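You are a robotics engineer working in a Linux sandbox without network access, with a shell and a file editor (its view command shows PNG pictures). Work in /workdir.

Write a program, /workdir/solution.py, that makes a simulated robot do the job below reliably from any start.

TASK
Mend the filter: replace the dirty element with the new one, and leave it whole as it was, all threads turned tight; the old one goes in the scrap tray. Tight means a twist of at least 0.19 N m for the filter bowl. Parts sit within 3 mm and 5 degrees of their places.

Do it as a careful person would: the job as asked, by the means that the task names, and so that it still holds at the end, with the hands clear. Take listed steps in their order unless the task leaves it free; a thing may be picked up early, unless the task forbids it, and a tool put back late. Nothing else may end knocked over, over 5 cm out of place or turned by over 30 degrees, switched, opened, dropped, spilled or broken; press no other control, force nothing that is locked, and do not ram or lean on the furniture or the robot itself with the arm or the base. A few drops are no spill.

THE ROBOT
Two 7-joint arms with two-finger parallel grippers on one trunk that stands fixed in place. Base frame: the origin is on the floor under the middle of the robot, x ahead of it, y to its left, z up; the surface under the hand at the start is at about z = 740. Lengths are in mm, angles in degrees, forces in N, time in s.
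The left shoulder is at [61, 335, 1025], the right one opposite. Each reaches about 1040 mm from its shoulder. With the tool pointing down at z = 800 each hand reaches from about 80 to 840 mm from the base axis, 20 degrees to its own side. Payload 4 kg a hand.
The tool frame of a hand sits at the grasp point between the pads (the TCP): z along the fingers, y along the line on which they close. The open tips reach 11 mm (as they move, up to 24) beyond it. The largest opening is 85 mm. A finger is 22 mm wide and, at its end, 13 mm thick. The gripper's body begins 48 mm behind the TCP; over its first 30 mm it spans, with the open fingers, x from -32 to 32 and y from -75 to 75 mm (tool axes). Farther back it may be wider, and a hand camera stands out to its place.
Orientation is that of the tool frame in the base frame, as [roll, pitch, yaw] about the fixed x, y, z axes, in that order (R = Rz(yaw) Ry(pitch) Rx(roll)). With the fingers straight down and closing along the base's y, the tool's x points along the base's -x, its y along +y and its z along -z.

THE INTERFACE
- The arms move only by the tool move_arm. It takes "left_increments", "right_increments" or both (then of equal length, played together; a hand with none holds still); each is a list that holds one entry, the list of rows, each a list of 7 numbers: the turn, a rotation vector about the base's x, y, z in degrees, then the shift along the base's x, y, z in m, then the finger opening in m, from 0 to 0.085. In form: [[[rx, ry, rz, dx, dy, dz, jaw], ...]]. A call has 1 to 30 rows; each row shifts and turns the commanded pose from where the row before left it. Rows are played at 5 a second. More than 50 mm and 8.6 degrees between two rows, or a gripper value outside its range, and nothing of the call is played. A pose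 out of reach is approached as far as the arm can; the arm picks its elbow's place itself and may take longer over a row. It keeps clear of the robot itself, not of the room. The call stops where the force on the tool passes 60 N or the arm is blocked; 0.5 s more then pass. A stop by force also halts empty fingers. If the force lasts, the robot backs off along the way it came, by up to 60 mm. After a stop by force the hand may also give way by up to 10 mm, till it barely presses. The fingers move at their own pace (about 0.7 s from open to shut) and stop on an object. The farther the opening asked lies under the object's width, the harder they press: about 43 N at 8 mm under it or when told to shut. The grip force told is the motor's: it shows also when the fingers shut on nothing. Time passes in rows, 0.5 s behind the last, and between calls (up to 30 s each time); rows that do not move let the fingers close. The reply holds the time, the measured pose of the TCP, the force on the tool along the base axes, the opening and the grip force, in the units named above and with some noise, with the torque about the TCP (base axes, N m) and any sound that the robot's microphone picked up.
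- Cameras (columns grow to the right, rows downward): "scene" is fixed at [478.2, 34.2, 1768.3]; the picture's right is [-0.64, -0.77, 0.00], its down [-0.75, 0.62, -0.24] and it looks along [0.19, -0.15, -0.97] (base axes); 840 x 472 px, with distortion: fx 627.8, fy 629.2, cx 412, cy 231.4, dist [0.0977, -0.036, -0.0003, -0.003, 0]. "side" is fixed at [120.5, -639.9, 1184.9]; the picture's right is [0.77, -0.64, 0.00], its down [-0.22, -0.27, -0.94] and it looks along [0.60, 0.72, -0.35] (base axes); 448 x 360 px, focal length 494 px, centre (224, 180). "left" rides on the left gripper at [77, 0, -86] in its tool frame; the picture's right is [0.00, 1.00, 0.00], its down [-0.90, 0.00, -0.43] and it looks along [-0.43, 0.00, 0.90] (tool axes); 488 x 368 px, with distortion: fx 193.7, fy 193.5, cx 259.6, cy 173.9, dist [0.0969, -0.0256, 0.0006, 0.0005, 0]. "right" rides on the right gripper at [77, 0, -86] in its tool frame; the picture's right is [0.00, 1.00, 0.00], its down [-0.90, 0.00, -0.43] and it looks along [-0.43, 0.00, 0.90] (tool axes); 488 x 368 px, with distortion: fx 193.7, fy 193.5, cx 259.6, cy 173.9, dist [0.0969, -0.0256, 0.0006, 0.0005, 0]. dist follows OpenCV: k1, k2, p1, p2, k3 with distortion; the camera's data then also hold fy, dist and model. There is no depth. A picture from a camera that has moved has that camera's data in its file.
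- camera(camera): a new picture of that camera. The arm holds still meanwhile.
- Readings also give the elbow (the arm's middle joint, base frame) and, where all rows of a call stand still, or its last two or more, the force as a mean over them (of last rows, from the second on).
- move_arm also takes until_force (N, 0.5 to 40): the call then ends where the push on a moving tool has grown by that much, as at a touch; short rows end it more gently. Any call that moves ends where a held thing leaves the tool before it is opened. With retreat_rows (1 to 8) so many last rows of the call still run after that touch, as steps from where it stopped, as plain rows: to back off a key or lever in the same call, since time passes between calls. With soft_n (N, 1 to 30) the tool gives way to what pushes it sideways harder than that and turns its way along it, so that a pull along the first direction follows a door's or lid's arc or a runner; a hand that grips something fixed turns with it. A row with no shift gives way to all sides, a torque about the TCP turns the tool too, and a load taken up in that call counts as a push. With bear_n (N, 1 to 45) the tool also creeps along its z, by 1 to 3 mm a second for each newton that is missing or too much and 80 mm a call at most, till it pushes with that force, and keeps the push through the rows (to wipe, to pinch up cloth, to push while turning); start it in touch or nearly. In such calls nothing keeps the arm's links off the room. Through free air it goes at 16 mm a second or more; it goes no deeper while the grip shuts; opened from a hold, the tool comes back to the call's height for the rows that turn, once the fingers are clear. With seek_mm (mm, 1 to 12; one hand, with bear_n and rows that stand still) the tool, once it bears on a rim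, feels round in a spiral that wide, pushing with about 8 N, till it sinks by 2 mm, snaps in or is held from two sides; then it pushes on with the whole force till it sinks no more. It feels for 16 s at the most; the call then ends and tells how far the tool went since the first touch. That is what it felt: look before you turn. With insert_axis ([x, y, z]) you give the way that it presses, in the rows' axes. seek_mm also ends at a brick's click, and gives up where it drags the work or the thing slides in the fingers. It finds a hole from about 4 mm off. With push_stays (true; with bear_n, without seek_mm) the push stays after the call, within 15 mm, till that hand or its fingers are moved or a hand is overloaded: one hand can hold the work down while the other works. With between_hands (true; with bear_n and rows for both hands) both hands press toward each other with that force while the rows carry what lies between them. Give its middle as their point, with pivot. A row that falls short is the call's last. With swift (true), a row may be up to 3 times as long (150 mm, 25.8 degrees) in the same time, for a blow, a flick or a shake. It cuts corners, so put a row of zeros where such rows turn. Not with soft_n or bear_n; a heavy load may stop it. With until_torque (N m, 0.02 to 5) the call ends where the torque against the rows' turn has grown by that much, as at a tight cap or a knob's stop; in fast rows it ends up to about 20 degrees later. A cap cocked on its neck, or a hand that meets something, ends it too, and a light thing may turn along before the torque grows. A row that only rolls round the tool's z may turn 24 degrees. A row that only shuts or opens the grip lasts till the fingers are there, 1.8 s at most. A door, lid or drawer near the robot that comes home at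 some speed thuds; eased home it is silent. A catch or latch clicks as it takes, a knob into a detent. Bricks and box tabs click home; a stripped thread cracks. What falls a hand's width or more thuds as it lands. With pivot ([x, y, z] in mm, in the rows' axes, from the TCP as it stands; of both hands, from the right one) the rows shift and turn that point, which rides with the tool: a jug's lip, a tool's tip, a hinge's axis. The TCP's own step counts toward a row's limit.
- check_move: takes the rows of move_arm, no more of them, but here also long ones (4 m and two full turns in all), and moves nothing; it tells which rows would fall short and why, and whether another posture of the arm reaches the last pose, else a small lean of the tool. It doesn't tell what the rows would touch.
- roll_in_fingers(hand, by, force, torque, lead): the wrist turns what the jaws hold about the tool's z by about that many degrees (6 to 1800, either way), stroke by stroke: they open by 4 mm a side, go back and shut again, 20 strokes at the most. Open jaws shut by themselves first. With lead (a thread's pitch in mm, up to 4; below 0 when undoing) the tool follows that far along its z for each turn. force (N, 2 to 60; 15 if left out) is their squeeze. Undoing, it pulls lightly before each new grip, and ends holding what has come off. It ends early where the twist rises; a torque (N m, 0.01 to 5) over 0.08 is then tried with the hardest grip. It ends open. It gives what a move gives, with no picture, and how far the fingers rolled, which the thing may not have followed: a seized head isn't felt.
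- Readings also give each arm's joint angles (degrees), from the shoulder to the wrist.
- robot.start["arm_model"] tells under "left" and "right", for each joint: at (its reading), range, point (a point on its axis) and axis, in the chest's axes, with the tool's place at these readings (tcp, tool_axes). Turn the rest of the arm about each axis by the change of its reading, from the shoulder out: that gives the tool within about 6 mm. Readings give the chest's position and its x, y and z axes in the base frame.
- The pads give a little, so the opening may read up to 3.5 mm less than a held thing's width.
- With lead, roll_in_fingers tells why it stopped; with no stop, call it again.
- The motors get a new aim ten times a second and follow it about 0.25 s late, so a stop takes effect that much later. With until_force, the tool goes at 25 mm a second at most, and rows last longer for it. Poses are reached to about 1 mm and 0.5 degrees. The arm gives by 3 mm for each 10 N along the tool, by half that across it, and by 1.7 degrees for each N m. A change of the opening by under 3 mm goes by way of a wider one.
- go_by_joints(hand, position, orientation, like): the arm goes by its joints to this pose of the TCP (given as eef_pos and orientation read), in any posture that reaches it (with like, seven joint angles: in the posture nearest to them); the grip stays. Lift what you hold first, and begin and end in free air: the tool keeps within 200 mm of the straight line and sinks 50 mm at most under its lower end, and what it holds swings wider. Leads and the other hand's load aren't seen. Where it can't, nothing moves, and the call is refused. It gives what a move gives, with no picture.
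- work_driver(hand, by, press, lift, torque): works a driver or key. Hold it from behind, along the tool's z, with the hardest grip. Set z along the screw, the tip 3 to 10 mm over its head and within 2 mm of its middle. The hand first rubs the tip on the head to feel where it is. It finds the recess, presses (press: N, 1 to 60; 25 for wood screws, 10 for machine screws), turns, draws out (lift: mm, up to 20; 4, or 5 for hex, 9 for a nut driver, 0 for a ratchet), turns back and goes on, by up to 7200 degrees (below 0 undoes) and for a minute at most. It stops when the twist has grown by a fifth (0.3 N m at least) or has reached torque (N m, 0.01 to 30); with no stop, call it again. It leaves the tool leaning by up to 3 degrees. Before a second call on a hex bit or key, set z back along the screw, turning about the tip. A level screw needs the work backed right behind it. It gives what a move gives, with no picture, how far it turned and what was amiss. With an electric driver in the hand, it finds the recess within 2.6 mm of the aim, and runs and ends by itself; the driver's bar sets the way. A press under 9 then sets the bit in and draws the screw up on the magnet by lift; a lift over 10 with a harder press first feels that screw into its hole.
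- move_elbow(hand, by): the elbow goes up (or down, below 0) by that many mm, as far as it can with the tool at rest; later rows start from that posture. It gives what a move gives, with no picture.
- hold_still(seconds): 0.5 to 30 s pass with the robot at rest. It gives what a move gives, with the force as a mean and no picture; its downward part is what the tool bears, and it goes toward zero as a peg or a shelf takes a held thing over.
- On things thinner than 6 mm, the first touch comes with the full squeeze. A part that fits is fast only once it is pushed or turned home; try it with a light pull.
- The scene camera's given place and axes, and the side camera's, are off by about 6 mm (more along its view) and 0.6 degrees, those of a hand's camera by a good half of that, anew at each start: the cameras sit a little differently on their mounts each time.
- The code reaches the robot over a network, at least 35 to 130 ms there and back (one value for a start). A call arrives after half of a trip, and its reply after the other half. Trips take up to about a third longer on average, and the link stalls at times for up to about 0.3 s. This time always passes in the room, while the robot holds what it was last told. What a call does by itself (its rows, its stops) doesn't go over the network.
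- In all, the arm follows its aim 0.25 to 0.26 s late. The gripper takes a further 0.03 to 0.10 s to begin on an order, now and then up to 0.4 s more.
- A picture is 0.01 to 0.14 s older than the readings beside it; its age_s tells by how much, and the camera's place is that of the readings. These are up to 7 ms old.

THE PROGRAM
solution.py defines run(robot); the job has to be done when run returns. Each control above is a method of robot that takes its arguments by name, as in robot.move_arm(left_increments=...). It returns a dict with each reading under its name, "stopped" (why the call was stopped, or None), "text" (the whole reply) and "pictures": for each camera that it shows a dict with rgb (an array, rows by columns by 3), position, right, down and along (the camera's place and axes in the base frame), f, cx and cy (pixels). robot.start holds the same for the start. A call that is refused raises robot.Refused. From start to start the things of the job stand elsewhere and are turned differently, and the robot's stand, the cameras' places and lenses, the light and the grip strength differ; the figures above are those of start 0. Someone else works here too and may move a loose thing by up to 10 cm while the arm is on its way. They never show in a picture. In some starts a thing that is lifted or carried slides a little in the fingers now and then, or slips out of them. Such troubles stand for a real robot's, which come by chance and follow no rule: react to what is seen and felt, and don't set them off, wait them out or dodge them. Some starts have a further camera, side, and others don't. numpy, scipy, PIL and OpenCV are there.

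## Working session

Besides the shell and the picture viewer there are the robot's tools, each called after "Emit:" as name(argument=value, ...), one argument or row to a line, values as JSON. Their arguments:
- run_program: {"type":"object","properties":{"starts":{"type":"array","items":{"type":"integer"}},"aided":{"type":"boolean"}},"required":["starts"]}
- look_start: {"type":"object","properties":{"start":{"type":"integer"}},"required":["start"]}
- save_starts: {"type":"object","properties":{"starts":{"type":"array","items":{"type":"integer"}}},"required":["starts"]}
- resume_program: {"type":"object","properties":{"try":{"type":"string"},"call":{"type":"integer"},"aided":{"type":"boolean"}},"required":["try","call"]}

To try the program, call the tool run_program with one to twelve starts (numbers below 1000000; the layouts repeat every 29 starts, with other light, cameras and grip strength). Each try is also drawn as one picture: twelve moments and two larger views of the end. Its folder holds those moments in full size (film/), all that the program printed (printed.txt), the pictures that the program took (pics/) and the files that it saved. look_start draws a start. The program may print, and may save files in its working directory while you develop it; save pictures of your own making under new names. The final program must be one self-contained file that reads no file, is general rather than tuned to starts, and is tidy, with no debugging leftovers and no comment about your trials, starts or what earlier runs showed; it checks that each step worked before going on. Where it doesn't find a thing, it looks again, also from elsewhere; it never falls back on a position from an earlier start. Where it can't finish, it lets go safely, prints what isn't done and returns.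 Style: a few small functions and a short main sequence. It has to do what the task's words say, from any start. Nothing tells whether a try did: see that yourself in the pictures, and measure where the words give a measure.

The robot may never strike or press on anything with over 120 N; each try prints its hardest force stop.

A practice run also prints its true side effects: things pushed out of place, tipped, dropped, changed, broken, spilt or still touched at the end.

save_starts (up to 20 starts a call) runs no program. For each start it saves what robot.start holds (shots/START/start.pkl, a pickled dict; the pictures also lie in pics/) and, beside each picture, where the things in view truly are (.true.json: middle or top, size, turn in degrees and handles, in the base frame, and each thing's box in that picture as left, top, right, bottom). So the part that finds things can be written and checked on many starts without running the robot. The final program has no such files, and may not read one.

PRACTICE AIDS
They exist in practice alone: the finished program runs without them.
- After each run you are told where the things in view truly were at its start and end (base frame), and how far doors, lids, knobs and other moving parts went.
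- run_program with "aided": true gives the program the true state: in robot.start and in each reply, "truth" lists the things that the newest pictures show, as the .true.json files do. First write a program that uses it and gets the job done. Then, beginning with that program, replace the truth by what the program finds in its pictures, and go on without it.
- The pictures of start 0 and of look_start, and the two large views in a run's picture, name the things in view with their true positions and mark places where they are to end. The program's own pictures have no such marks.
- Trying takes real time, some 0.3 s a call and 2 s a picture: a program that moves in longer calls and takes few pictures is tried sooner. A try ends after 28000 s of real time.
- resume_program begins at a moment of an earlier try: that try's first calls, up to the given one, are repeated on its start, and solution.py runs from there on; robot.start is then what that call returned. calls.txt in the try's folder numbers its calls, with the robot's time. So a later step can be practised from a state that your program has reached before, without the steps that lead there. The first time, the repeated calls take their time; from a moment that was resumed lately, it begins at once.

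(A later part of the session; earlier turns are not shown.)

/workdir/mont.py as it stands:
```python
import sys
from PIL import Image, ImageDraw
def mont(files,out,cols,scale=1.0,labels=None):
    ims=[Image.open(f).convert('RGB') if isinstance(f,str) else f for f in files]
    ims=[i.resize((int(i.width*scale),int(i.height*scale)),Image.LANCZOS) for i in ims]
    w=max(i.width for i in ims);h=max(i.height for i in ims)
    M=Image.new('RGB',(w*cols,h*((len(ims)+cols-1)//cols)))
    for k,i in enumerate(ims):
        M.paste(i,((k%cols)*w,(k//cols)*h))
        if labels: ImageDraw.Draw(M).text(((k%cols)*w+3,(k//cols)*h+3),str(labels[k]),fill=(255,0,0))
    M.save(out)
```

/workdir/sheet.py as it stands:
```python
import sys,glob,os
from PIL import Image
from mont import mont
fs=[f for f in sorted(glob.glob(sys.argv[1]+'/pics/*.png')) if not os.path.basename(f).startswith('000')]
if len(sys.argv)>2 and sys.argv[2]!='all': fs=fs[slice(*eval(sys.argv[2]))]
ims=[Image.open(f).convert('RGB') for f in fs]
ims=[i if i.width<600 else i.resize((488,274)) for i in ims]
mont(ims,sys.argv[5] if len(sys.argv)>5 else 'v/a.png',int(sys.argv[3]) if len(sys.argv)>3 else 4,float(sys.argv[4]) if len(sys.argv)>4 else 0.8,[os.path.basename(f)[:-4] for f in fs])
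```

View /workdir/v/a.png

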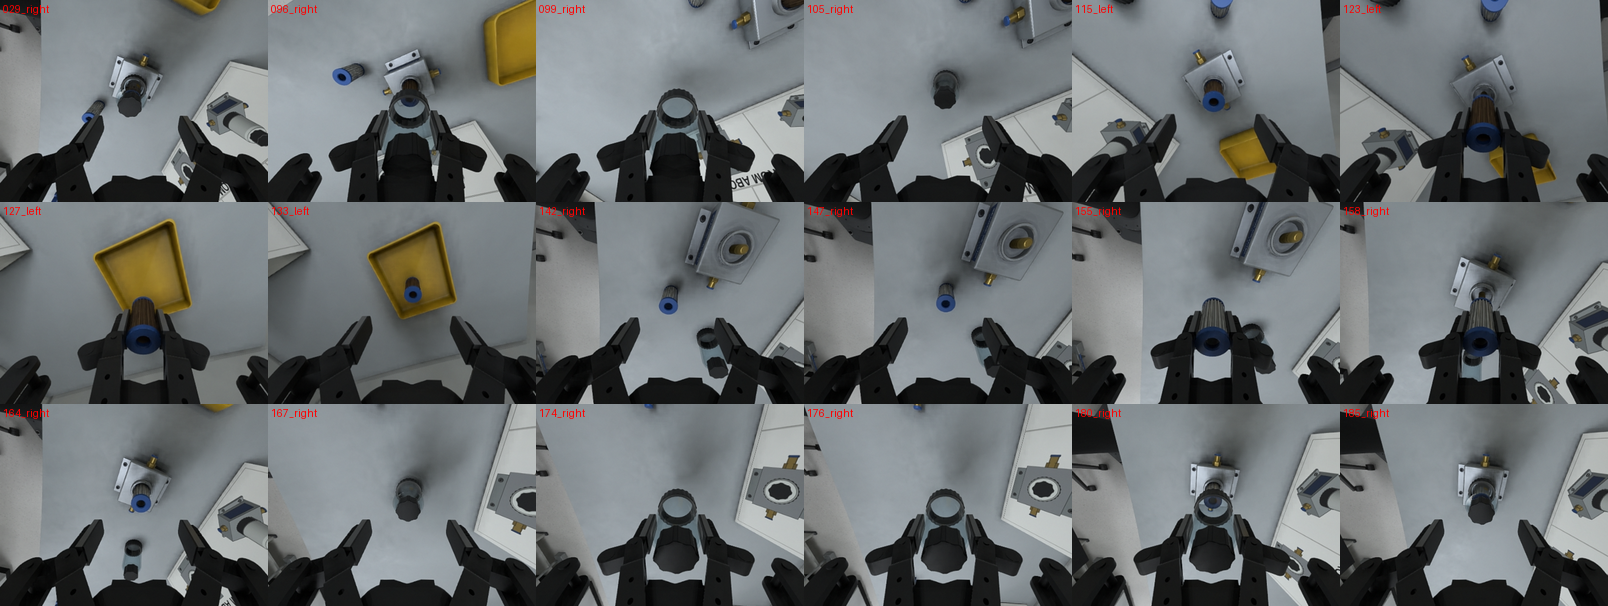

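View /workdir/v/b.png

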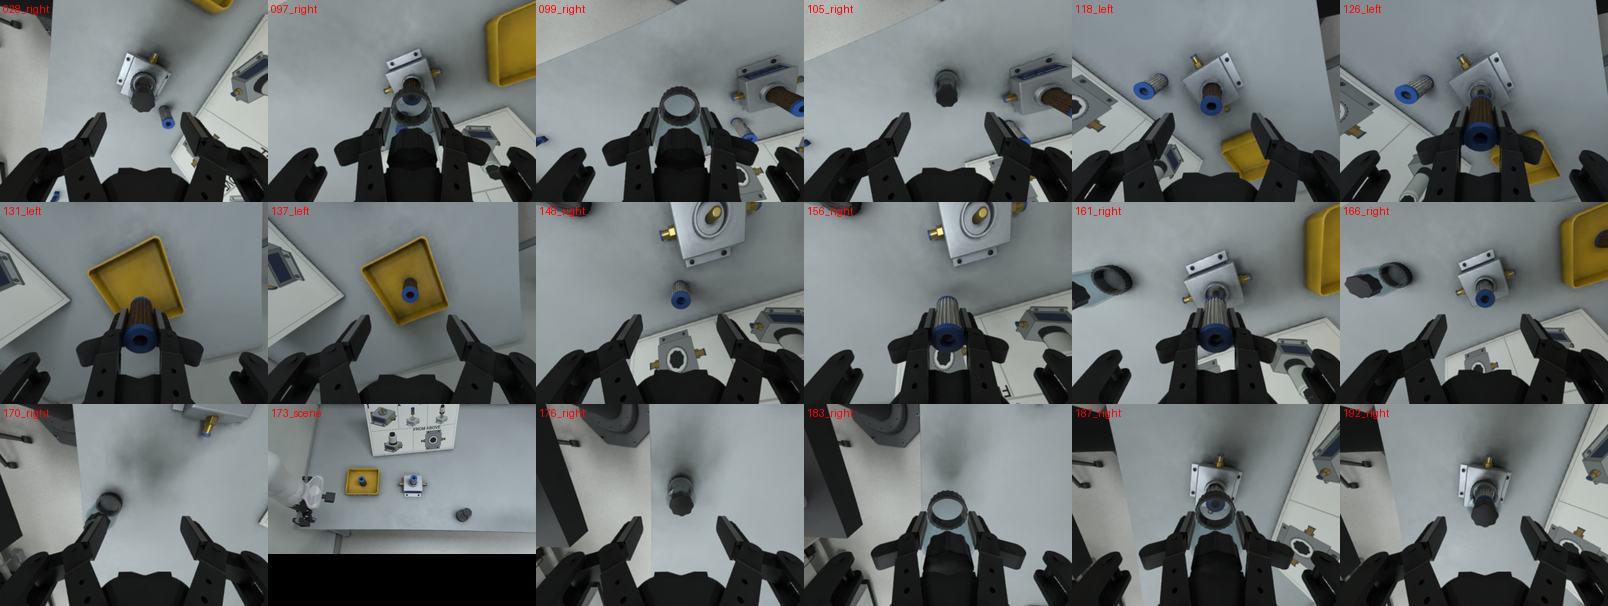

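View /workdir/v/c.png

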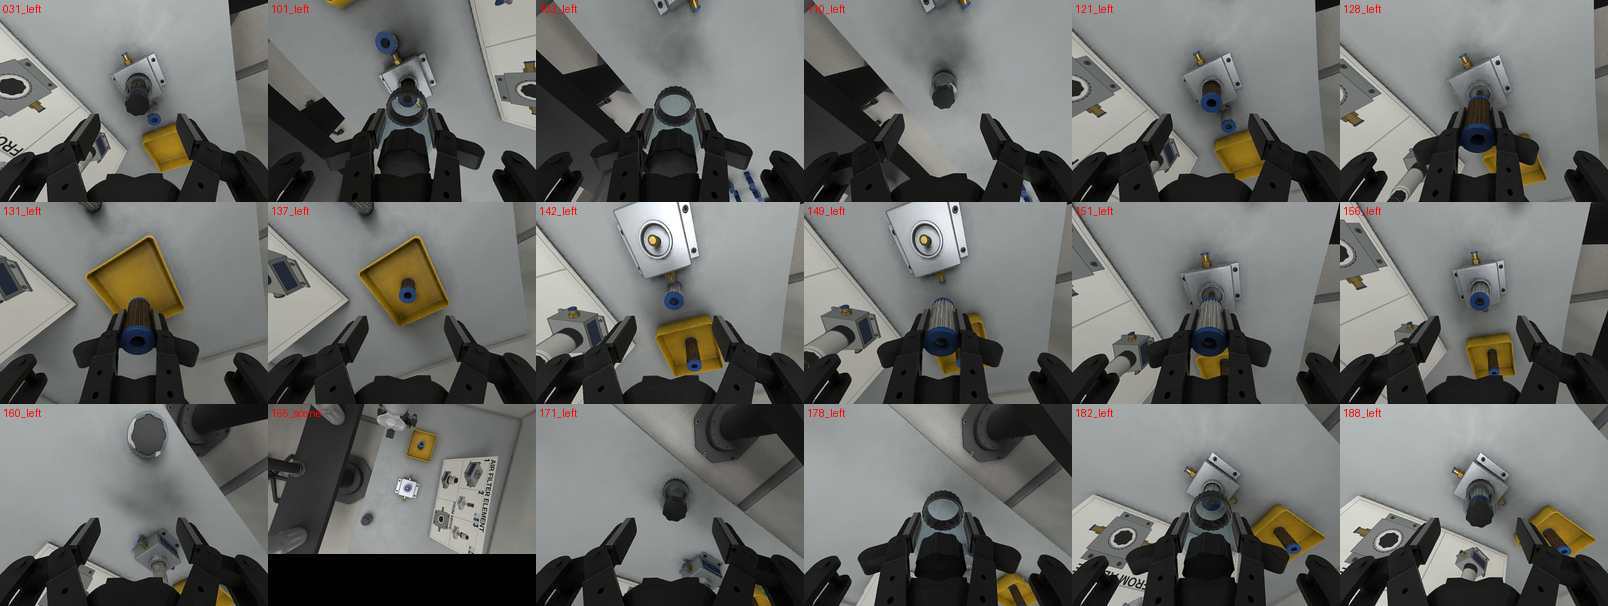

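Emit:
run_program(
  starts=[236,237,238,239,240,241,242,243,244,245,246,247],
)

```text
start 236: the program ran to its end; ended at 408 s after 213 calls; force stops 0; side effects: none; picture: runs/032_start236/film.png
truly, at the start (base frame, mm): new element middle [637.0, -134.0, 771.0], turned -27.0 degrees; filter bowl middle [585.0, -40.0, 824.0], turned -90.0 degrees; dirty element middle [585.0, -40.0, 811.0], turned -90.0 degrees; scrap tray top [595.0, 200.0, 744.0], turned -90.0 degrees; scrap tray middle [595.0, 200.0, 757.0], turned -90.0 degrees
truly, at the end (base frame, mm): new element middle [585.0, -40.0, 811.0], turned -40.0 degrees; filter bowl middle [585.0, -40.0, 824.0], turned -56.0 degrees; dirty element middle [589.0, 200.0, 775.0], turned -84.0 degrees; scrap tray top [595.0, 200.0, 744.0], turned -90.0 degrees; blue vee block middle [465.0, -660.0, 755.0], turned -84.0 degrees; scrap tray middle [595.0, 200.0, 757.0], turned -90.0 degrees; blue vee block middle [540.0, -660.0, 755.0], turned -94.0 degrees; blue vee block middle [465.0, -760.0, 755.0], turned -99.0 degrees; blue vee block middle [540.0, -760.0, 755.0], turned -78.0 degrees

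start 237: the program ran to its end; ended at 367 s after 201 calls; force stops 0; side effects: none; picture: runs/032_start237/film.png
truly, at the start (base frame, mm): new element middle [573.0, -132.0, 771.0], turned 66.0 degrees; filter bowl middle [585.0, -40.0, 824.0], turned -90.0 degrees; dirty element middle [585.0, -40.0, 811.0], turned -90.0 degrees; scrap tray top [595.0, 200.0, 744.0], turned -90.0 degrees; scrap tray middle [595.0, 200.0, 757.0], turned -90.0 degrees
truly, at the end (base frame, mm): new element middle [585.0, -40.0, 811.0], turned 74.0 degrees; filter bowl middle [585.0, -40.0, 824.0], turned -44.0 degrees; dirty element middle [593.0, 201.0, 775.0], turned -83.0 degrees; scrap tray top [595.0, 200.0, 744.0], turned -90.0 degrees; blue vee block middle [465.0, -660.0, 755.0], turned -84.0 degrees; scrap tray middle [595.0, 200.0, 757.0], turned -90.0 degrees; blue vee block middle [540.0, -660.0, 755.0], turned -94.0 degrees; blue vee block middle [465.0, -760.0, 755.0], turned -99.0 degrees; blue vee block middle [540.0, -760.0, 755.0], turned -78.0 degrees

start 238: the program ran to its end; ended at 392 s after 212 calls; force stops 0; side effects: none; picture: runs/032_start238/film.png
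truly, at the start (base frame, mm): new element middle [511.0, -182.0, 771.0], turned 12.0 degrees; filter bowl middle [585.0, 10.0, 824.0], turned -90.0 degrees; dirty element middle [585.0, 10.0, 811.0], turned -90.0 degrees; scrap tray top [595.0, 250.0, 744.0], turned -90.0 degrees; scrap tray middle [595.0, 250.0, 757.0], turned -90.0 degrees; leaflet middle [857.0, -30.0, 873.0], turned -76.0 degrees
truly, at the end (base frame, mm): new element middle [585.0, 9.0, 811.0], turned 13.0 degrees; filter bowl middle [585.0, 10.0, 824.0], turned -49.0 degrees; dirty element middle [596.0, 262.0, 775.0], turned -96.0 degrees; scrap tray top [595.0, 250.0, 744.0], turned -90.0 degrees; blue vee block middle [465.0, -610.0, 755.0], turned -84.0 degrees; blue vee block middle [540.0, -610.0, 755.0], turned -94.0 degrees; scrap tray middle [595.0, 250.0, 757.0], turned -90.0 degrees; blue vee block middle [465.0, -710.0, 755.0], turned -99.0 degrees; blue vee block middle [540.0, -710.0, 755.0], turned -78.0 degrees

start 239: the program ran to its end; ended at 381 s after 210 calls; force stops 0; side effects: none; picture: runs/032_start239/film.png
truly, at the start (base frame, mm): new element middle [479.0, -115.0, 771.0], turned 71.0 degrees; filter bowl middle [585.0, -40.0, 824.0], turned -90.0 degrees; dirty element middle [585.0, -40.0, 811.0], turned -90.0 degrees; scrap tray top [595.0, 200.0, 744.0], turned -90.0 degrees; scrap tray middle [595.0, 200.0, 757.0], turned -90.0 degrees
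truly, at the end (base frame, mm): new element middle [585.0, -40.0, 811.0], turned 67.0 degrees; filter bowl middle [585.0, -40.0, 824.0], turned -46.0 degrees; dirty element middle [611.0, 207.0, 775.0], turned -87.0 degrees; scrap tray top [595.0, 200.0, 744.0], turned -90.0 degrees; blue vee block middle [465.0, -660.0, 755.0], turned -84.0 degrees; scrap tray middle [595.0, 200.0, 757.0], turned -90.0 degrees; blue vee block middle [540.0, -660.0, 755.0], turned -94.0 degrees; blue vee block middle [465.0, -760.0, 755.0], turned -99.0 degrees; blue vee block middle [540.0, -760.0, 755.0], turned -78.0 degrees

start 240: the program ran to its end; ended at 579 s after 297 calls; force stops 0; side effects: none; picture: runs/032_start240/film.png
truly, at the start (base frame, mm): new element middle [647.0, -58.0, 771.0], turned -87.0 degrees; filter bowl middle [535.0, 60.0, 824.0], turned -90.0 degrees; dirty element middle [535.0, 60.0, 811.0], turned -90.0 degrees; scrap tray top [545.0, 300.0, 744.0], turned -90.0 degrees; scrap tray middle [545.0, 300.0, 757.0], turned -90.0 degrees; leaflet middle [878.0, 40.0, 873.0], turned -81.0 degrees
truly, at the end (base frame, mm): new element middle [535.0, 60.0, 811.0], turned -71.0 degrees; filter bowl middle [535.0, 60.0, 824.0], turned -52.0 degrees; dirty element middle [540.0, 294.0, 775.0], turned -94.0 degrees; scrap tray top [545.0, 300.0, 744.0], turned -90.0 degrees; blue vee block middle [415.0, -560.0, 755.0], turned -84.0 degrees; blue vee block middle [490.0, -560.0, 755.0], turned -94.0 degrees; scrap tray middle [545.0, 300.0, 757.0], turned -90.0 degrees; blue vee block middle [415.0, -660.0, 755.0], turned -99.0 degrees; blue vee block middle [490.0, -660.0, 755.0], turned -78.0 degrees; red-tipped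 spool middle [410.0, -855.0, 803.0], turned -90.0 degrees

start 241: the program ran to its end; ended at 368 s after 201 calls; force stops 0; side effects: none; picture: runs/032_start241/film.png
truly, at the start (base frame, mm): new element middle [522.0, -220.0, 771.0], turned -151.0 degrees; filter bowl middle [585.0, -40.0, 824.0], turned -90.0 degrees; dirty element middle [585.0, -40.0, 811.0], turned -90.0 degrees; scrap tray top [595.0, 200.0, 744.0], turned -90.0 degrees; scrap tray middle [595.0, 200.0, 757.0], turned -90.0 degrees; leaflet middle [810.0, 79.0, 873.0], turned -79.0 degrees
truly, at the end (base frame, mm): new element middle [585.0, -40.0, 811.0], turned -157.0 degrees; filter bowl middle [585.0, -40.0, 824.0], turned -59.0 degrees; dirty element middle [594.0, 197.0, 775.0], turned -84.0 degrees; scrap tray top [595.0, 200.0, 744.0], turned -90.0 degrees; blue vee block middle [465.0, -660.0, 755.0], turned -84.0 degrees; scrap tray middle [595.0, 200.0, 757.0], turned -90.0 degrees; blue vee block middle [540.0, -660.0, 755.0], turned -94.0 degrees; blue vee block middle [465.0, -760.0, 755.0], turned -99.0 degrees; blue vee block middle [540.0, -760.0, 755.0], turned -78.0 degrees

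start 242: the program ran to its end; ended at 396 s after 204 calls; force stops 0; side effects: none; picture: runs/032_start242/film.png
truly, at the start (base frame, mm): new element middle [430.0, -280.0, 771.0], turned -153.0 degrees; filter bowl middle [535.0, -40.0, 824.0], turned -90.0 degrees; dirty element middle [535.0, -40.0, 811.0], turned -90.0 degrees; scrap tray top [545.0, 200.0, 744.0], turned -90.0 degrees; scrap tray middle [545.0, 200.0, 757.0], turned -90.0 degrees; leaflet middle [803.0, 83.0, 873.0], turned -97.0 degrees
truly, at the end (base frame, mm): new element middle [535.0, -40.0, 811.0], turned -139.0 degrees; filter bowl middle [535.0, -40.0, 824.0], turned -40.0 degrees; dirty element middle [547.0, 205.0, 775.0], turned -96.0 degrees; scrap tray top [545.0, 200.0, 744.0], turned -90.0 degrees; blue vee block middle [415.0, -660.0, 755.0], turned -84.0 degrees; scrap tray middle [545.0, 200.0, 757.0], turned -90.0 degrees; blue vee block middle [490.0, -660.0, 755.0], turned -94.0 degrees; blue vee block middle [415.0, -760.0, 755.0], turned -99.0 degrees; blue vee block middle [490.0, -760.0, 755.0], turned -78.0 degrees

start 243: the program ran to its end; ended at 364 s after 193 calls; force stops 0; side effects: none; picture: runs/032_start243/film.png
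truly, at the start (base frame, mm): new element middle [422.0, -52.0, 771.0], turned -158.0 degrees; filter bowl middle [585.0, 10.0, 824.0], turned -90.0 degrees; dirty element middle [585.0, 10.0, 811.0], turned -90.0 degrees; scrap tray top [595.0, 250.0, 744.0], turned -90.0 degrees; scrap tray middle [595.0, 250.0, 757.0], turned -90.0 degrees; leaflet middle [875.0, 149.0, 873.0], turned -87.0 degrees
truly, at the end (base frame, mm): new element middle [585.0, 10.0, 811.0], turned -157.0 degrees; filter bowl middle [585.0, 10.0, 824.0], turned -43.0 degrees; dirty element middle [593.0, 238.0, 775.0], turned -83.0 degrees; blue vee block middle [465.0, -610.0, 755.0], turned -84.0 degrees; blue vee block middle [540.0, -610.0, 755.0], turned -94.0 degrees; scrap tray middle [595.0, 250.0, 757.0], turned -90.0 degrees; blue vee block middle [465.0, -710.0, 755.0], turned -99.0 degrees; blue vee block middle [540.0, -710.0, 755.0], turned -78.0 degrees

start 244: the program ran to its end; ended at 458 s after 236 calls; force stops 0; side effects: none; picture: runs/032_start244/film.png
truly, at the start (base frame, mm): new element middle [589.0, -170.0, 771.0], turned 90.0 degrees; filter bowl middle [685.0, -40.0, 824.0], turned -90.0 degrees; dirty element middle [685.0, -40.0, 811.0], turned -90.0 degrees; scrap tray top [695.0, 200.0, 744.0], turned -90.0 degrees; scrap tray middle [695.0, 200.0, 757.0], turned -90.0 degrees
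truly, at the end (base frame, mm): new element middle [685.0, -40.0, 811.0], turned -141.0 degrees; filter bowl middle [685.0, -40.0, 824.0], turned -53.0 degrees; dirty element middle [698.0, 215.0, 775.0], turned -88.0 degrees; scrap tray top [695.0, 200.0, 744.0], turned -90.0 degrees; blue vee block middle [565.0, -660.0, 755.0], turned -84.0 degrees; scrap tray middle [695.0, 200.0, 757.0], turned -90.0 degrees; blue vee block middle [640.0, -660.0, 755.0], turned -94.0 degrees; blue vee block middle [565.0, -760.0, 755.0], turned -99.0 degrees; blue vee block middle [640.0, -760.0, 755.0], turned -78.0 degrees

start 245: the program ran to its end; ended at 387 s after 201 calls; force stops 0; side effects: none; picture: runs/032_start245/film.png
truly, at the start (base frame, mm): new element middle [506.0, -200.0, 771.0], turned -137.0 degrees; filter bowl middle [635.0, -40.0, 824.0], turned -90.0 degrees; dirty element middle [635.0, -40.0, 811.0], turned -90.0 degrees; scrap tray top [645.0, 200.0, 744.0], turned -90.0 degrees; scrap tray middle [645.0, 200.0, 757.0], turned -90.0 degrees; leaflet middle [895.0, 83.0, 873.0], turned -97.0 degrees
truly, at the end (base frame, mm): new element middle [635.0, -40.0, 811.0], turned -138.0 degrees; filter bowl middle [635.0, -40.0, 824.0], turned -48.0 degrees; dirty element middle [651.0, 209.0, 775.0], turned -99.0 degrees; scrap tray top [645.0, 200.0, 744.0], turned -90.0 degrees; blue vee block middle [515.0, -660.0, 755.0], turned -84.0 degrees; scrap tray middle [645.0, 200.0, 757.0], turned -90.0 degrees; blue vee block middle [590.0, -660.0, 755.0], turned -94.0 degrees; blue vee block middle [515.0, -760.0, 755.0], turned -99.0 degrees; blue vee block middle [590.0, -760.0, 755.0], turned -78.0 degrees

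start 246: the program ran to its end; ended at 373 s after 198 calls; force stops 0; side effects: none; picture: runs/032_start246/film.png
truly, at the start (base frame, mm): new element middle [654.0, 87.0, 771.0], turned -14.0 degrees; filter bowl middle [685.0, 10.0, 824.0], turned -90.0 degrees; dirty element middle [685.0, 10.0, 811.0], turned -90.0 degrees; scrap tray top [695.0, 250.0, 744.0], turned -90.0 degrees; scrap tray middle [695.0, 250.0, 757.0], turned -90.0 degrees
truly, at the end (base frame, mm): new element middle [685.0, 10.0, 811.0], turned -64.0 degrees; filter bowl middle [685.0, 10.0, 824.0], turned -30.0 degrees; dirty element middle [687.0, 257.0, 775.0], turned -85.0 degrees; scrap tray top [695.0, 250.0, 744.0], turned -90.0 degrees; blue vee block middle [565.0, -610.0, 755.0], turned -84.0 degrees; blue vee block middle [640.0, -610.0, 755.0], turned -94.0 degrees; blue vee block middle [565.0, -710.0, 755.0], turned -99.0 degrees; scrap tray middle [695.0, 250.0, 757.0], turned -90.0 degrees; blue vee block middle [640.0, -710.0, 755.0], turned -78.0 degrees

start 247: the program ran to its end; ended at 453 s after 226 calls; force stops 0; side effects: none; picture: runs/032_start247/film.png
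truly, at the start (base frame, mm): new element middle [721.0, -127.0, 771.0], turned 25.0 degrees; filter bowl middle [635.0, 10.0, 824.0], turned -90.0 degrees; dirty element middle [635.0, 10.0, 811.0], turned -90.0 degrees; scrap tray top [645.0, 250.0, 744.0], turned -90.0 degrees; scrap tray middle [645.0, 250.0, 757.0], turned -90.0 degrees
truly, at the end (base frame, mm): new element middle [635.0, 10.0, 811.0], turned 26.0 degrees; filter bowl middle [635.0, 10.0, 824.0], turned -39.0 degrees; dirty element middle [641.0, 256.0, 775.0], turned -83.0 degrees; scrap tray top [645.0, 250.0, 744.0], turned -90.0 degrees; blue vee block middle [515.0, -610.0, 755.0], turned -84.0 degrees; blue vee block middle [590.0, -610.0, 755.0], turned -94.0 degrees; scrap tray middle [645.0, 250.0, 757.0], turned -90.0 degrees; blue vee block middle [515.0, -710.0, 755.0], turned -99.0 degrees; blue vee block middle [590.0, -710.0, 755.0], turned -78.0 degrees
```

```bash
cd /workdir; for d in runs/032_*; do echo "$d $(ls $d/pics | grep png | grep -v ^000 | wc -l) printed:$(wc -c < $d/printed.txt)"; done; python3 sheet.py runs/032_start240 "(2,60)" 7 0.47 v/a.png && python3 sheet.py runs/032_start244 "(2,40)" 7 0.47 v/b.png && python3 sheet.py runs/032_start247 "(2,40)" 7 0.47 v/c.png
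```

```text
runs/032_start236 19 printed:0
runs/032_start237 18 printed:0
runs/032_start238 19 printed:0
runs/032_start239 20 printed:0
runs/032_start240 32 printed:0
runs/032_start241 18 printed:0
runs/032_start242 18 printed:0
runs/032_start243 18 printed:0
runs/032_start244 26 printed:0
runs/032_start245 19 printed:0
runs/032_start246 18 printed:0
runs/032_start247 23 printed:0
```

View /workdir/v/a.png

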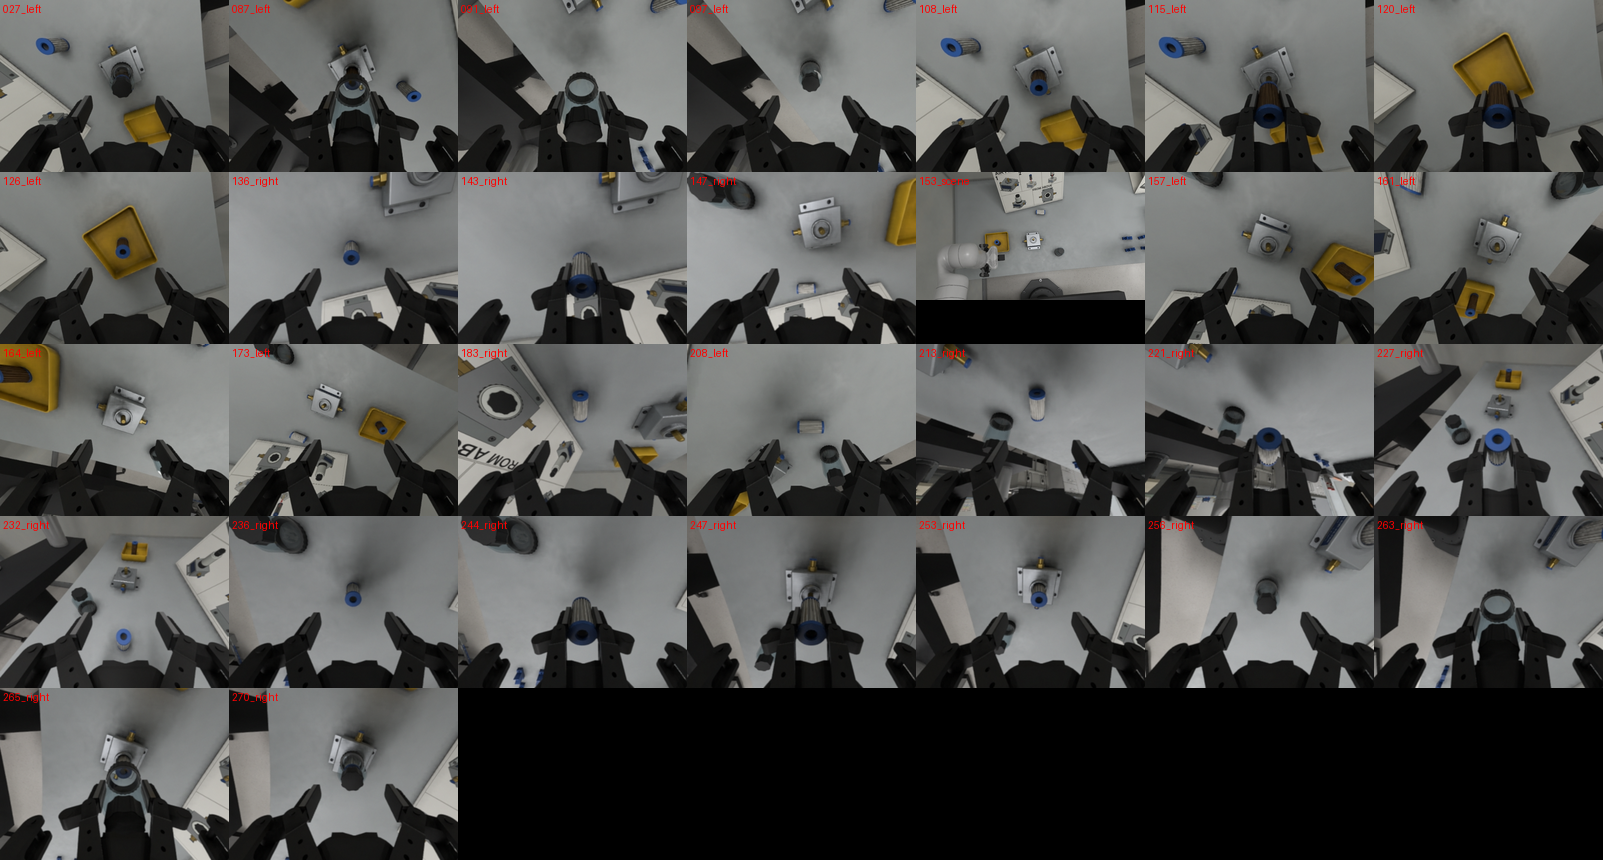

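View /workdir/v/b.png

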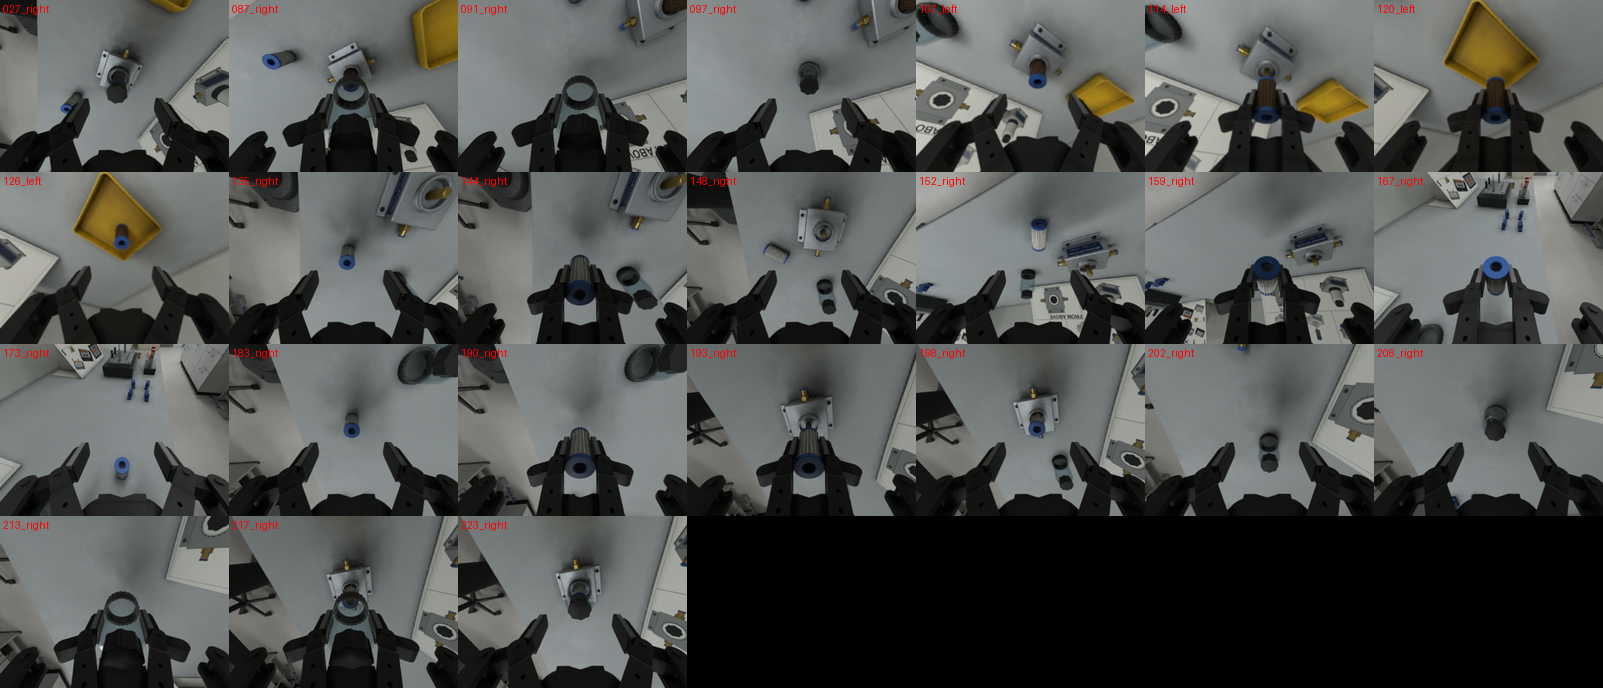

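View /workdir/v/c.png

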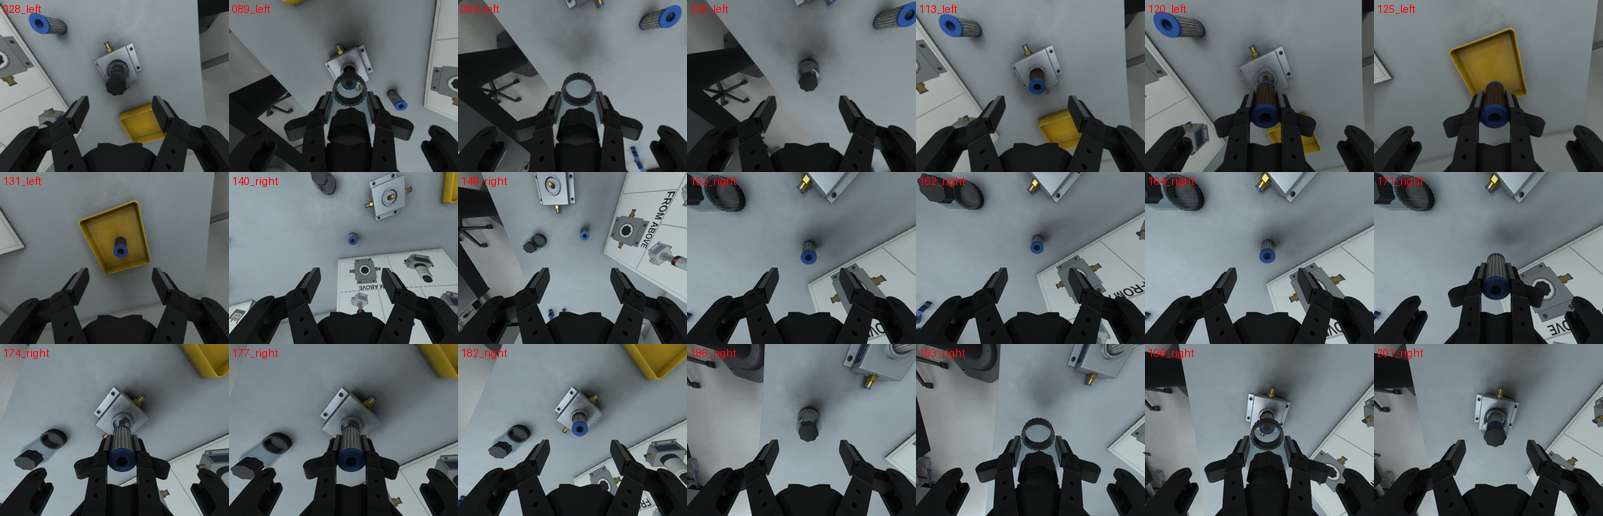

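```bash
cd /workdir && sed -n '136,150p' runs/032_start240/calls.txt | cut -c1-420; echo; sed -n '136,151p' runs/032_start244/calls.txt | cut -c1-420; echo; sed -n '132,166p' runs/032_start247/calls.txt | cut -c1-260; ls runs/032_start240/pics | head -30
```

```text
136 267.5 s move_arm
137 269.5 s move_arm
138 271.3 s move_arm
139 273.1 s move_arm
140 275.0 s move_arm
141 275.9 s move_elbow
142 277.3 s move_arm
143 277.4 s camera
144 282.2 s move_arm
145 284.0 s move_arm
146 287.4 s move_arm
147 290.8 s move_arm
148 293.1 s move_arm
149 294.0 s move_elbow
150 296.8 s move_arm

136 265.0 s camera
137 271.9 s move_arm
138 273.3 s move_arm
139 274.8 s move_arm
140 276.2 s move_arm
141 276.2 s camera
142 279.5 s move_arm
143 281.6 s move_arm
144 283.0 s move_arm
145 286.1 s move_arm
146 288.9 s move_arm
147 290.1 s move_elbow
148 292.2 s move_arm
149 293.6 s move_arm
150 293.6 s camera
151 296.1 s move_arm

132 263.9 s camera
133 268.6 s move_arm
134 268.8 s camera
135 272.4 s move_arm
136 277.1 s move_arm
137 278.5 s move_arm
138 279.6 s move_arm
139 281.8 s move_arm
140 282.0 s camera
141 285.2 s move_arm
142 286.5 s move_arm
143 286.6 s camera
144 289.0 s move_arm
145 289.1 s camera
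146 297.4 s move_arm
147 298.7 s move_arm
148 300.3 s move_arm
149 301.7 s move_arm
150 301.9 s camera
151 306.9 s move_arm
152 308.4 s move_arm
153 308.5 s camera
154 316.2 s move_arm
155 321.3 s move_arm
156 322.7 s move_arm
157 323.7 s move_arm
158 326.4 s move_arm
159 326.5 s camera
160 330.2 s move_arm
161 331.5 s move_arm
162 331.6 s camera
163 336.7 s move_arm
164 338.2 s move_arm
165 339.6 s move_arm
166 340.8 s move_arm
000_left.json
000_left.png
000_right.json
000_right.png
000_scene.json
000_scene.png
000_side.json
000_side.png
017_scene.json
017_scene.png
020_right.json
020_right.png
027_left.json
027_left.png
087_left.json
087_left.png
091_left.json
091_left.png
097_left.json
097_left.png
108_left.json
108_left.png
115_left.json
115_left.png
120_left.json
120_left.png
126_left.json
126_left.png
136_right.json
136_right.png
```

```bash
cd /workdir && cat mk.sh; echo ----; cat dbg.py; echo ----; grep -n camera runs/032_start240/calls.txt | sed -n 9,16p; grep -n camera runs/032_start244/calls.txt | sed -n 9,16p; ls runs/032_start240/film runs/032_start244/film
```

```text
#!/bin/bash
cat core.py "$@" > solution.py
----


# ======== practice wrapper
import pickle, time, traceback, zlib
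_LOG=open('log.txt','w',buffering=1)
def _log(*a): print(*a,file=_LOG)
def _f(x):
    if isinstance(x,Pose): return f"[{' '.join('%.1f'%v for v in x.foot)} t{tilt(x):.0f} h{bearing(x.axis):.0f}]"
    if isinstance(x,Stance): return f"<{' '.join('%.0f'%v for v in x.tcp)} y{x.yaw:.0f} l{x.lean:.0f}>"
    if isinstance(x,Part): return x.name
    if isinstance(x,Arm): return x.side
    if hasattr(x,'__self__'): return x.__name__
    if isinstance(x,tuple): return '('+' '.join(_f(v) for v in x)+')'
    if isinstance(x,(float,np.floating)): return '%.2f'%x
    if x is None or isinstance(x,(bool,np.bool_,int)): return str(x)
    return ''
_S=dict(n=0,pics=0,truth={},clock=0,job=None,drops=0,forced=0)
_NAMES={'bowl':'filter bowl'}
def _tr(part):
    t=_S['truth'].get(_NAMES.get(part.name,part.name)); return t and (np.array(t['centre']),t['tilt'])
class _Robot:
    def __init__(s,robot): s.r=robot; s.start=robot.start; s.Refused=robot.Refused
    def camera(s,camera):
        r=s.r.camera(camera=camera); _S['n']+=1; _S['pics']+=1
        if 'truth' in r: _S['truth']={t['name']:t for t in r['truth'] if 'centre' in t}
        j=_S['job']; arm=[a for a in j.arms if a.side==camera]
        r2=dict(r); r2['state']=dict(seat=j.seat,shift=arm and arm[0].camera_shift,reply=arm and {k:v for k,v in arm[0].reply.items() if k!='pictures'})
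        if SAVE: pickle.dump(r2,open(f"snap_{_S['pics']:02d}_{camera}_x.pkl",'wb'))
        _log(f"#{_S['n']} pic {_S['pics']} {camera}"); return r
    def move_arm(s,**k):
        h='left' if 'left_increments' in k else 'right'
        k=_sabotage(s,h,k)
        r=s.r.move_arm(**k); _S['n']+=1; _S['clock']=r['clock']
        _log(f"#{_S['n']} {h[0]} t={r['clock']} n={len(k[h+'_increments'][0])} p={r[h+'_eef_pos']} F={r[h+'_contact_force']} Mz={r[h+'_moment'][2]} w={r[h+'_grip_width']} j={[round(v) for v in r[h+'_joint angles']]} el={r[h+'_elbow'][1]:.0f} {(r['stopped'] or '')[:75]}{'SHORT' if 'out of reach' in r['text'] else ''}".replace(', ',','))
        _S['el']=max(_S.get('el',0),r['left_elbow'][1]); _S['j2']=min(_S.get('j2',99),r[h+'_joint angles'][1])
        return r
    def move_elbow(s,**k):
        h=k['hand']; r=s.r.move_elbow(**k); _S['n']+=1
        _log(f"#{_S['n']} elbow t={r['clock']} p={r[h+'_eef_pos']} el={r[h+'_elbow']} j={[round(v) for v in r[h+'_joint angles']]} {r['stopped']}"); return r
DROP={}
def _sabotage(s,h,k):
    j=_S['job']; rows=k[h+'_increments'][0]
    if not DROP or j.arm.grip is None or len(rows)<5 or len(k)>1 or not any(abs(r[3])+abs(r[4])>.004 for r in rows): return k
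    if 'rng' not in _S: _S['rng']=np.random.default_rng(zlib.crc32(s.start['pictures']['scene']['rgb'].tobytes())+SEED); _S['seen']=set()
    key=_S['part']
    if key in _S['seen']: return k
    _S['seen'].add(key)
    if _S['rng'].random()>DROP.get(key,0): return k
    i=int(_S['rng'].integers(0,len(rows)-2)); rows=[list(r) for r in rows]
    for r in rows[i:i+2]: r[6]=(j.arm.read('grip_width')+14)/1000
    rows+=[[0]*7]*3; _log('!! SABOTAGE',key,i,len(rows)); print('drop',key,end='; ')
    return {h+'_increments':[rows[:30]]}
SEED=0
SAVE=True
def _wrap(cls,name,show=False):
    f=getattr(cls,name)
    def g(self,*a,**k):
        t=time.process_time()
        if name=='spot': _S['score']=0
        if name=='put': _S['part']=a[0].name.split()[0]+('2' if a[1]==self.on_filter and a[0] is BOWL else '')
        try: r=f(self,*a,**k)
        except Trouble as e:
            if not hasattr(e,'seen'): e.seen=1; _log('!! TROUBLE',name,e); print(f"#{_S['n']} {str(e).replace('the ','')[:24]}",end='; ')
            raise
        x=''
        if name=='spot' and _tr(a[1]): c,tl=_tr(a[1]); x=f" s={_S['score']:.2f} TRUE {c} t{tl}"+(f" err {(middle(a[1],r)-c).round(1)}" if r else '')
        if name=='watch':
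            x=_f(self.held)+f" depth {self.grip.foot@-self.grip.axis:.1f}"
            if _tr(a[0]): c,tl=_tr(a[0]); x+=f" TRUE t{tl} err {(middle(a[0],self.held)-c).round(1)}"
        _log('  >',name,*[_f(v) for v in a],'->',_f(r),x,'cpu %.1f'%(time.process_time()-t))
        return r
    g.__name__=name; setattr(cls,name,g)
for _n in 'spot plan pick put unscrew screw_down find_axis survey approach nudge fetch'.split(): _wrap(Job,_n)
for _n in ['watch']: _wrap(Arm,_n)
_bel=Job.belief
def _b(self,*a):
    r=_bel(self,*a); _S['score']=max(_S.get('score',0),r[0]); return r
Job.belief=_b
_init=Job.__init__
def _i(self,robot): _init(self,robot); _S['job']=self
Job.__init__=_i
_run=run
def run(robot):
    try: _run(_Robot(robot))
    except Exception: print(traceback.format_exc()[-900:])
    print(f"calls {_S['n']} pics {_S['pics']} t {_S['clock']} el {_S['el']:.0f} j2 {_S['j2']:.0f} cpu {time.process_time():.0f}")
----
96:96 184.3 s camera
101:101 194.4 s camera
110:110 214.3 s camera
116:116 226.9 s camera
120:120 232.7 s camera
125:125 245.3 s camera
129:129 251.5 s camera
132:132 258.3 s camera
95:95 186.2 s camera
100:100 196.1 s camera
108:108 208.4 s camera
116:116 224.0 s camera
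120:120 229.4 s camera
123:123 235.9 s camera
129:129 249.6 s camera
136:136 265.0 s camera
runs/032_start240/film:
00_0s.png
01_22s.png
02_52s.png
03_87s.png
04_113s.png
05_142s.png
06_184s.png
07_238s.png
08_291s.png
09_384s.png
10_477s.png
11_579s.png

runs/032_start244/film:
00_0s.png
01_18s.png
02_50s.png
03_72s.png
04_99s.png
05_128s.png
06_156s.png
07_196s.png
08_247s.png
09_305s.png
10_380s.png
11_458s.png
```

```bash
cd /workdir && sed -n '124,136p' runs/032_start240/calls.txt | tr '\n' ';'; echo; sed -n '122,137p' runs/032_start244/calls.txt | tr '\n' ';'; echo; grep -n camera runs/032_start240/calls.txt | awk '{print NR": "$0}' | sed -n 9,16p; cp solution.py final_v9.py
cat > solution.py <<'EOF'
def run(robot):
    print(robot.start["text"][:1500])
EOF
```

```text
124 245.2 s move_arm;125 245.3 s camera;126 248.2 s move_arm;127 249.9 s move_arm;128 251.4 s move_arm;129 251.5 s camera;130 256.2 s move_arm;131 258.2 s move_arm;132 258.3 s camera;133 262.6 s move_arm;134 264.2 s move_arm;135 264.3 s camera;136 267.5 s move_arm;
122 235.9 s move_arm;123 235.9 s camera;124 239.3 s move_arm;125 244.7 s move_arm;126 246.1 s move_arm;127 247.0 s move_arm;128 249.6 s move_arm;129 249.6 s camera;130 251.0 s move_arm;131 252.8 s move_arm;132 257.0 s move_arm;133 260.7 s move_arm;134 261.6 s move_elbow;135 264.9 s move_arm;136 265.0 s camera;137 271.9 s move_arm;
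9: 96:96 184.3 s camera
10: 101:101 194.4 s camera
11: 110:110 214.3 s camera
12: 116:116 226.9 s camera
13: 120:120 232.7 s camera
14: 125:125 245.3 s camera
15: 129:129 251.5 s camera
16: 132:132 258.3 s camera
```

```bash
cd /workdir && head -30 runs/032_start240/calls.txt | tr '\n' ';'; echo; grep camera runs/032_start240/calls.txt | tr '\n' ';'; echo; wc -l runs/032_start240/calls.txt; grep camera runs/032_start244/calls.txt | tr '\n' ';'; echo; ls runs/032_start244/pics | grep png | tr '\n' ' '; cat runs/032_start240/pics/143_right.json | head -c 600
```

```text
1 2.4 s move_elbow;2 3.5 s move_arm;3 5.2 s move_elbow;4 6.2 s move_arm;5 7.4 s move_arm;6 8.6 s move_arm;7 10.0 s move_arm;8 11.8 s move_arm;9 15.6 s move_arm;10 16.8 s move_arm;11 17.6 s move_elbow;12 20.4 s move_arm;13 21.6 s move_arm;14 21.7 s camera;15 32.9 s move_arm;16 33.0 s camera;17 37.5 s move_arm;18 39.3 s move_arm;19 41.2 s move_arm;20 42.6 s move_arm;21 43.8 s move_arm;22 43.9 s camera;23 46.3 s move_arm;24 47.2 s move_elbow;25 48.4 s move_arm;26 52.4 s move_arm;27 53.6 s move_arm;28 54.7 s move_arm;29 55.9 s move_arm;30 57.0 s move_arm;
14 21.7 s camera;16 33.0 s camera;22 43.9 s camera;69 128.3 s camera;72 133.2 s camera;77 146.2 s camera;86 166.5 s camera;92 178.5 s camera;96 184.3 s camera;101 194.4 s camera;110 214.3 s camera;116 226.9 s camera;120 232.7 s camera;125 245.3 s camera;129 251.5 s camera;132 258.3 s camera;135 264.3 s camera;143 277.4 s camera;152 299.4 s camera;174 349.2 s camera;179 361.2 s camera;186 376.1 s camera;191 383.7 s camera;196 394.8 s camera;200 402.5 s camera;207 415.4 s camera;210 420.7 s camera;215 428.5 s camera;218 434.9 s camera;224 451.8 s camera;226 455.6 s camera;231 464.6 s camera;
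297 runs/032_start240/calls.txt
12 18.1 s camera;17 31.5 s camera;21 41.8 s camera;68 131.4 s camera;71 136.3 s camera;76 149.1 s camera;84 167.6 s camera;90 179.3 s camera;95 186.2 s camera;100 196.1 s camera;108 208.4 s camera;116 224.0 s camera;120 229.4 s camera;123 235.9 s camera;129 249.6 s camera;136 265.0 s camera;141 276.2 s camera;150 293.6 s camera;156 305.4 s camera;159 311.0 s camera;164 318.4 s camera;167 324.6 s camera;171 332.8 s camera;177 347.1 s camera;181 353.9 s camera;186 362.7 s camera;
000_left.png 000_right.png 000_scene.png 000_side.png 015_scene.png 021_left.png 027_right.png 087_right.png 091_right.png 097_right.png 107_left.png 114_left.png 120_left.png 126_left.png 135_right.png 144_right.png 148_right.png 152_right.png 159_right.png 167_right.png 173_right.png 183_right.png 190_right.png 193_right.png 198_right.png 202_right.png 206_right.png 213_right.png 217_right.png 223_right.png {"position": [572.4, -44.2, 952.9], "right": [0.1702, 0.9854, -0.003], "down": [0.8886, -0.1522, 0.4326], "along": [0.4259, -0.0762, -0.9016], "f": 193.7, "cx": 259.6, "cy": 173.9, "fy": 193.5, "dist": [0.0969, -0.0256, 0.0006, 0.0005, 0], "model": "radial", "age_s": 0.094}
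```

Emit:
resume_program(
  try="032_start240",
  call=117,
)

```text
start 240: the program ran to its end; ended at 229 s after 0 calls; force stops 0; side effects: none; picture: runs/033_start240/film.png
truly, at the start (base frame, mm): new element middle [647.0, -58.0, 771.0], turned -87.0 degrees; filter bowl middle [535.0, 60.0, 824.0], turned -90.0 degrees; dirty element middle [535.0, 60.0, 811.0], turned -90.0 degrees; scrap tray top [545.0, 300.0, 744.0], turned -90.0 degrees; scrap tray middle [545.0, 300.0, 757.0], turned -90.0 degrees; leaflet middle [878.0, 40.0, 873.0], turned -81.0 degrees
truly, at the end (base frame, mm): new element middle [622.0, -32.0, 771.0], turned -85.0 degrees; filter bowl middle [441.0, -99.0, 783.0], turned -44.0 degrees; dirty element middle [540.0, 295.0, 775.0], turned -94.0 degrees; scrap tray top [545.0, 300.0, 744.0], turned -90.0 degrees; scrap tray middle [545.0, 300.0, 757.0], turned -90.0 degrees; leaflet middle [878.0, 40.0, 873.0], turned -81.0 degrees
clock: 229.3
left_eef_pos: [415.3, 300.8, 1002.0]
left_orientation: [180.0, 0.1, -90.7]
left_contact_force: [0.0, 0.2, 0.6]
left_moment: [0.0, -0.01, 0.0]
left_grip_width: 85.2
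left_grasp_force: 0.1
left_joint angles: [25.6, 9.6, 24.7, 105.2, -4.2, 66.1, 91.2]
left_elbow: [127.7, 304.4, 1439.1]
right_eef_pos: [567.6, 26.3, 866.4]
right_orientation: [-179.8, -0.4, 170.4]
right_contact_force: [-1.1, 0.6, 0.6]
right_moment: [-0.12, -0.1, 0.03]
right_grip_width: 0.0
right_grasp_force: 22.4
right_joint angles: [28.2, 52.5, -15.7, 59.1, 13.1, 70.4, 128.0]
right_elbow: [355.0, -177.6, 1282.0]
right joints allow a turn about the tool's z of: [340.0, -60.0]
chest position: [-0.1, 0.2, 1024.9]
chest axes: [[1.0, 0.0, 0.0001], [0.0, 1.0, -0.0001], [-0.0001, 0.0001, 1.0]]
stopped in row 8 (right hand): the held thing left the tool; the commanded pose is now the measured one
```

Emit:
resume_program(
  try="032_start244",
  call=117,
)

```text
start 244: the program ran to its end; ended at 226 s after 0 calls; force stops 0; side effects: af new is still touched; picture: runs/034_start244/film.png
truly, at the start (base frame, mm): new element middle [589.0, -170.0, 771.0], turned 90.0 degrees; filter bowl middle [685.0, -40.0, 824.0], turned -90.0 degrees; dirty element middle [685.0, -40.0, 811.0], turned -90.0 degrees; scrap tray top [695.0, 200.0, 744.0], turned -90.0 degrees; scrap tray middle [695.0, 200.0, 757.0], turned -90.0 degrees
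truly, at the end (base frame, mm): new element middle [685.0, -40.0, 856.0], turned 81.0 degrees; filter bowl middle [731.0, -229.0, 783.0], turned -46.0 degrees; dirty element middle [698.0, 215.0, 775.0], turned -87.0 degrees; scrap tray top [695.0, 200.0, 744.0], turned -90.0 degrees; scrap tray middle [695.0, 200.0, 757.0], turned -90.0 degrees; leaflet middle [974.0, -92.0, 873.0], turned -94.0 degrees
clock: 225.9
left_eef_pos: [416.2, 299.6, 1007.7]
left_orientation: [179.5, 0.1, -90.4]
left_contact_force: [-0.8, -0.7, -0.8]
left_mean force: [-0.09, -0.18, 0.04]
left_moment: [0.0, 0.0, 0.01]
left_grip_width: 85.4
left_grasp_force: 0.1
left_joint angles: [-14.3, 11.0, -22.7, 102.6, 4.6, 67.8, 80.6]
left_elbow: [134.9, 356.2, 1438.1]
right_eef_pos: [685.3, -40.3, 864.1]
right_orientation: [-179.6, 0.1, 95.4]
right_contact_force: [1.0, 0.7, -0.8]
right_mean force: [0.41, -0.17, -0.09]
right_moment: [0.01, 0.0, -0.01]
right_grip_width: 30.1
right_grasp_force: 37.3
right_joint angles: [17.8, 66.8, -31.1, 31.3, 28.3, 86.2, 61.9]
right_elbow: [429.5, -218.4, 1192.7]
right joints allow a turn about the tool's z of: [250.0, -120.0]
chest position: [-0.0, -0.1, 1024.8]
chest axes: [[1.0, 0.0, 0.0], [0.0, 1.0, 0.0], [0.0, 0.0, 1.0]]
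```

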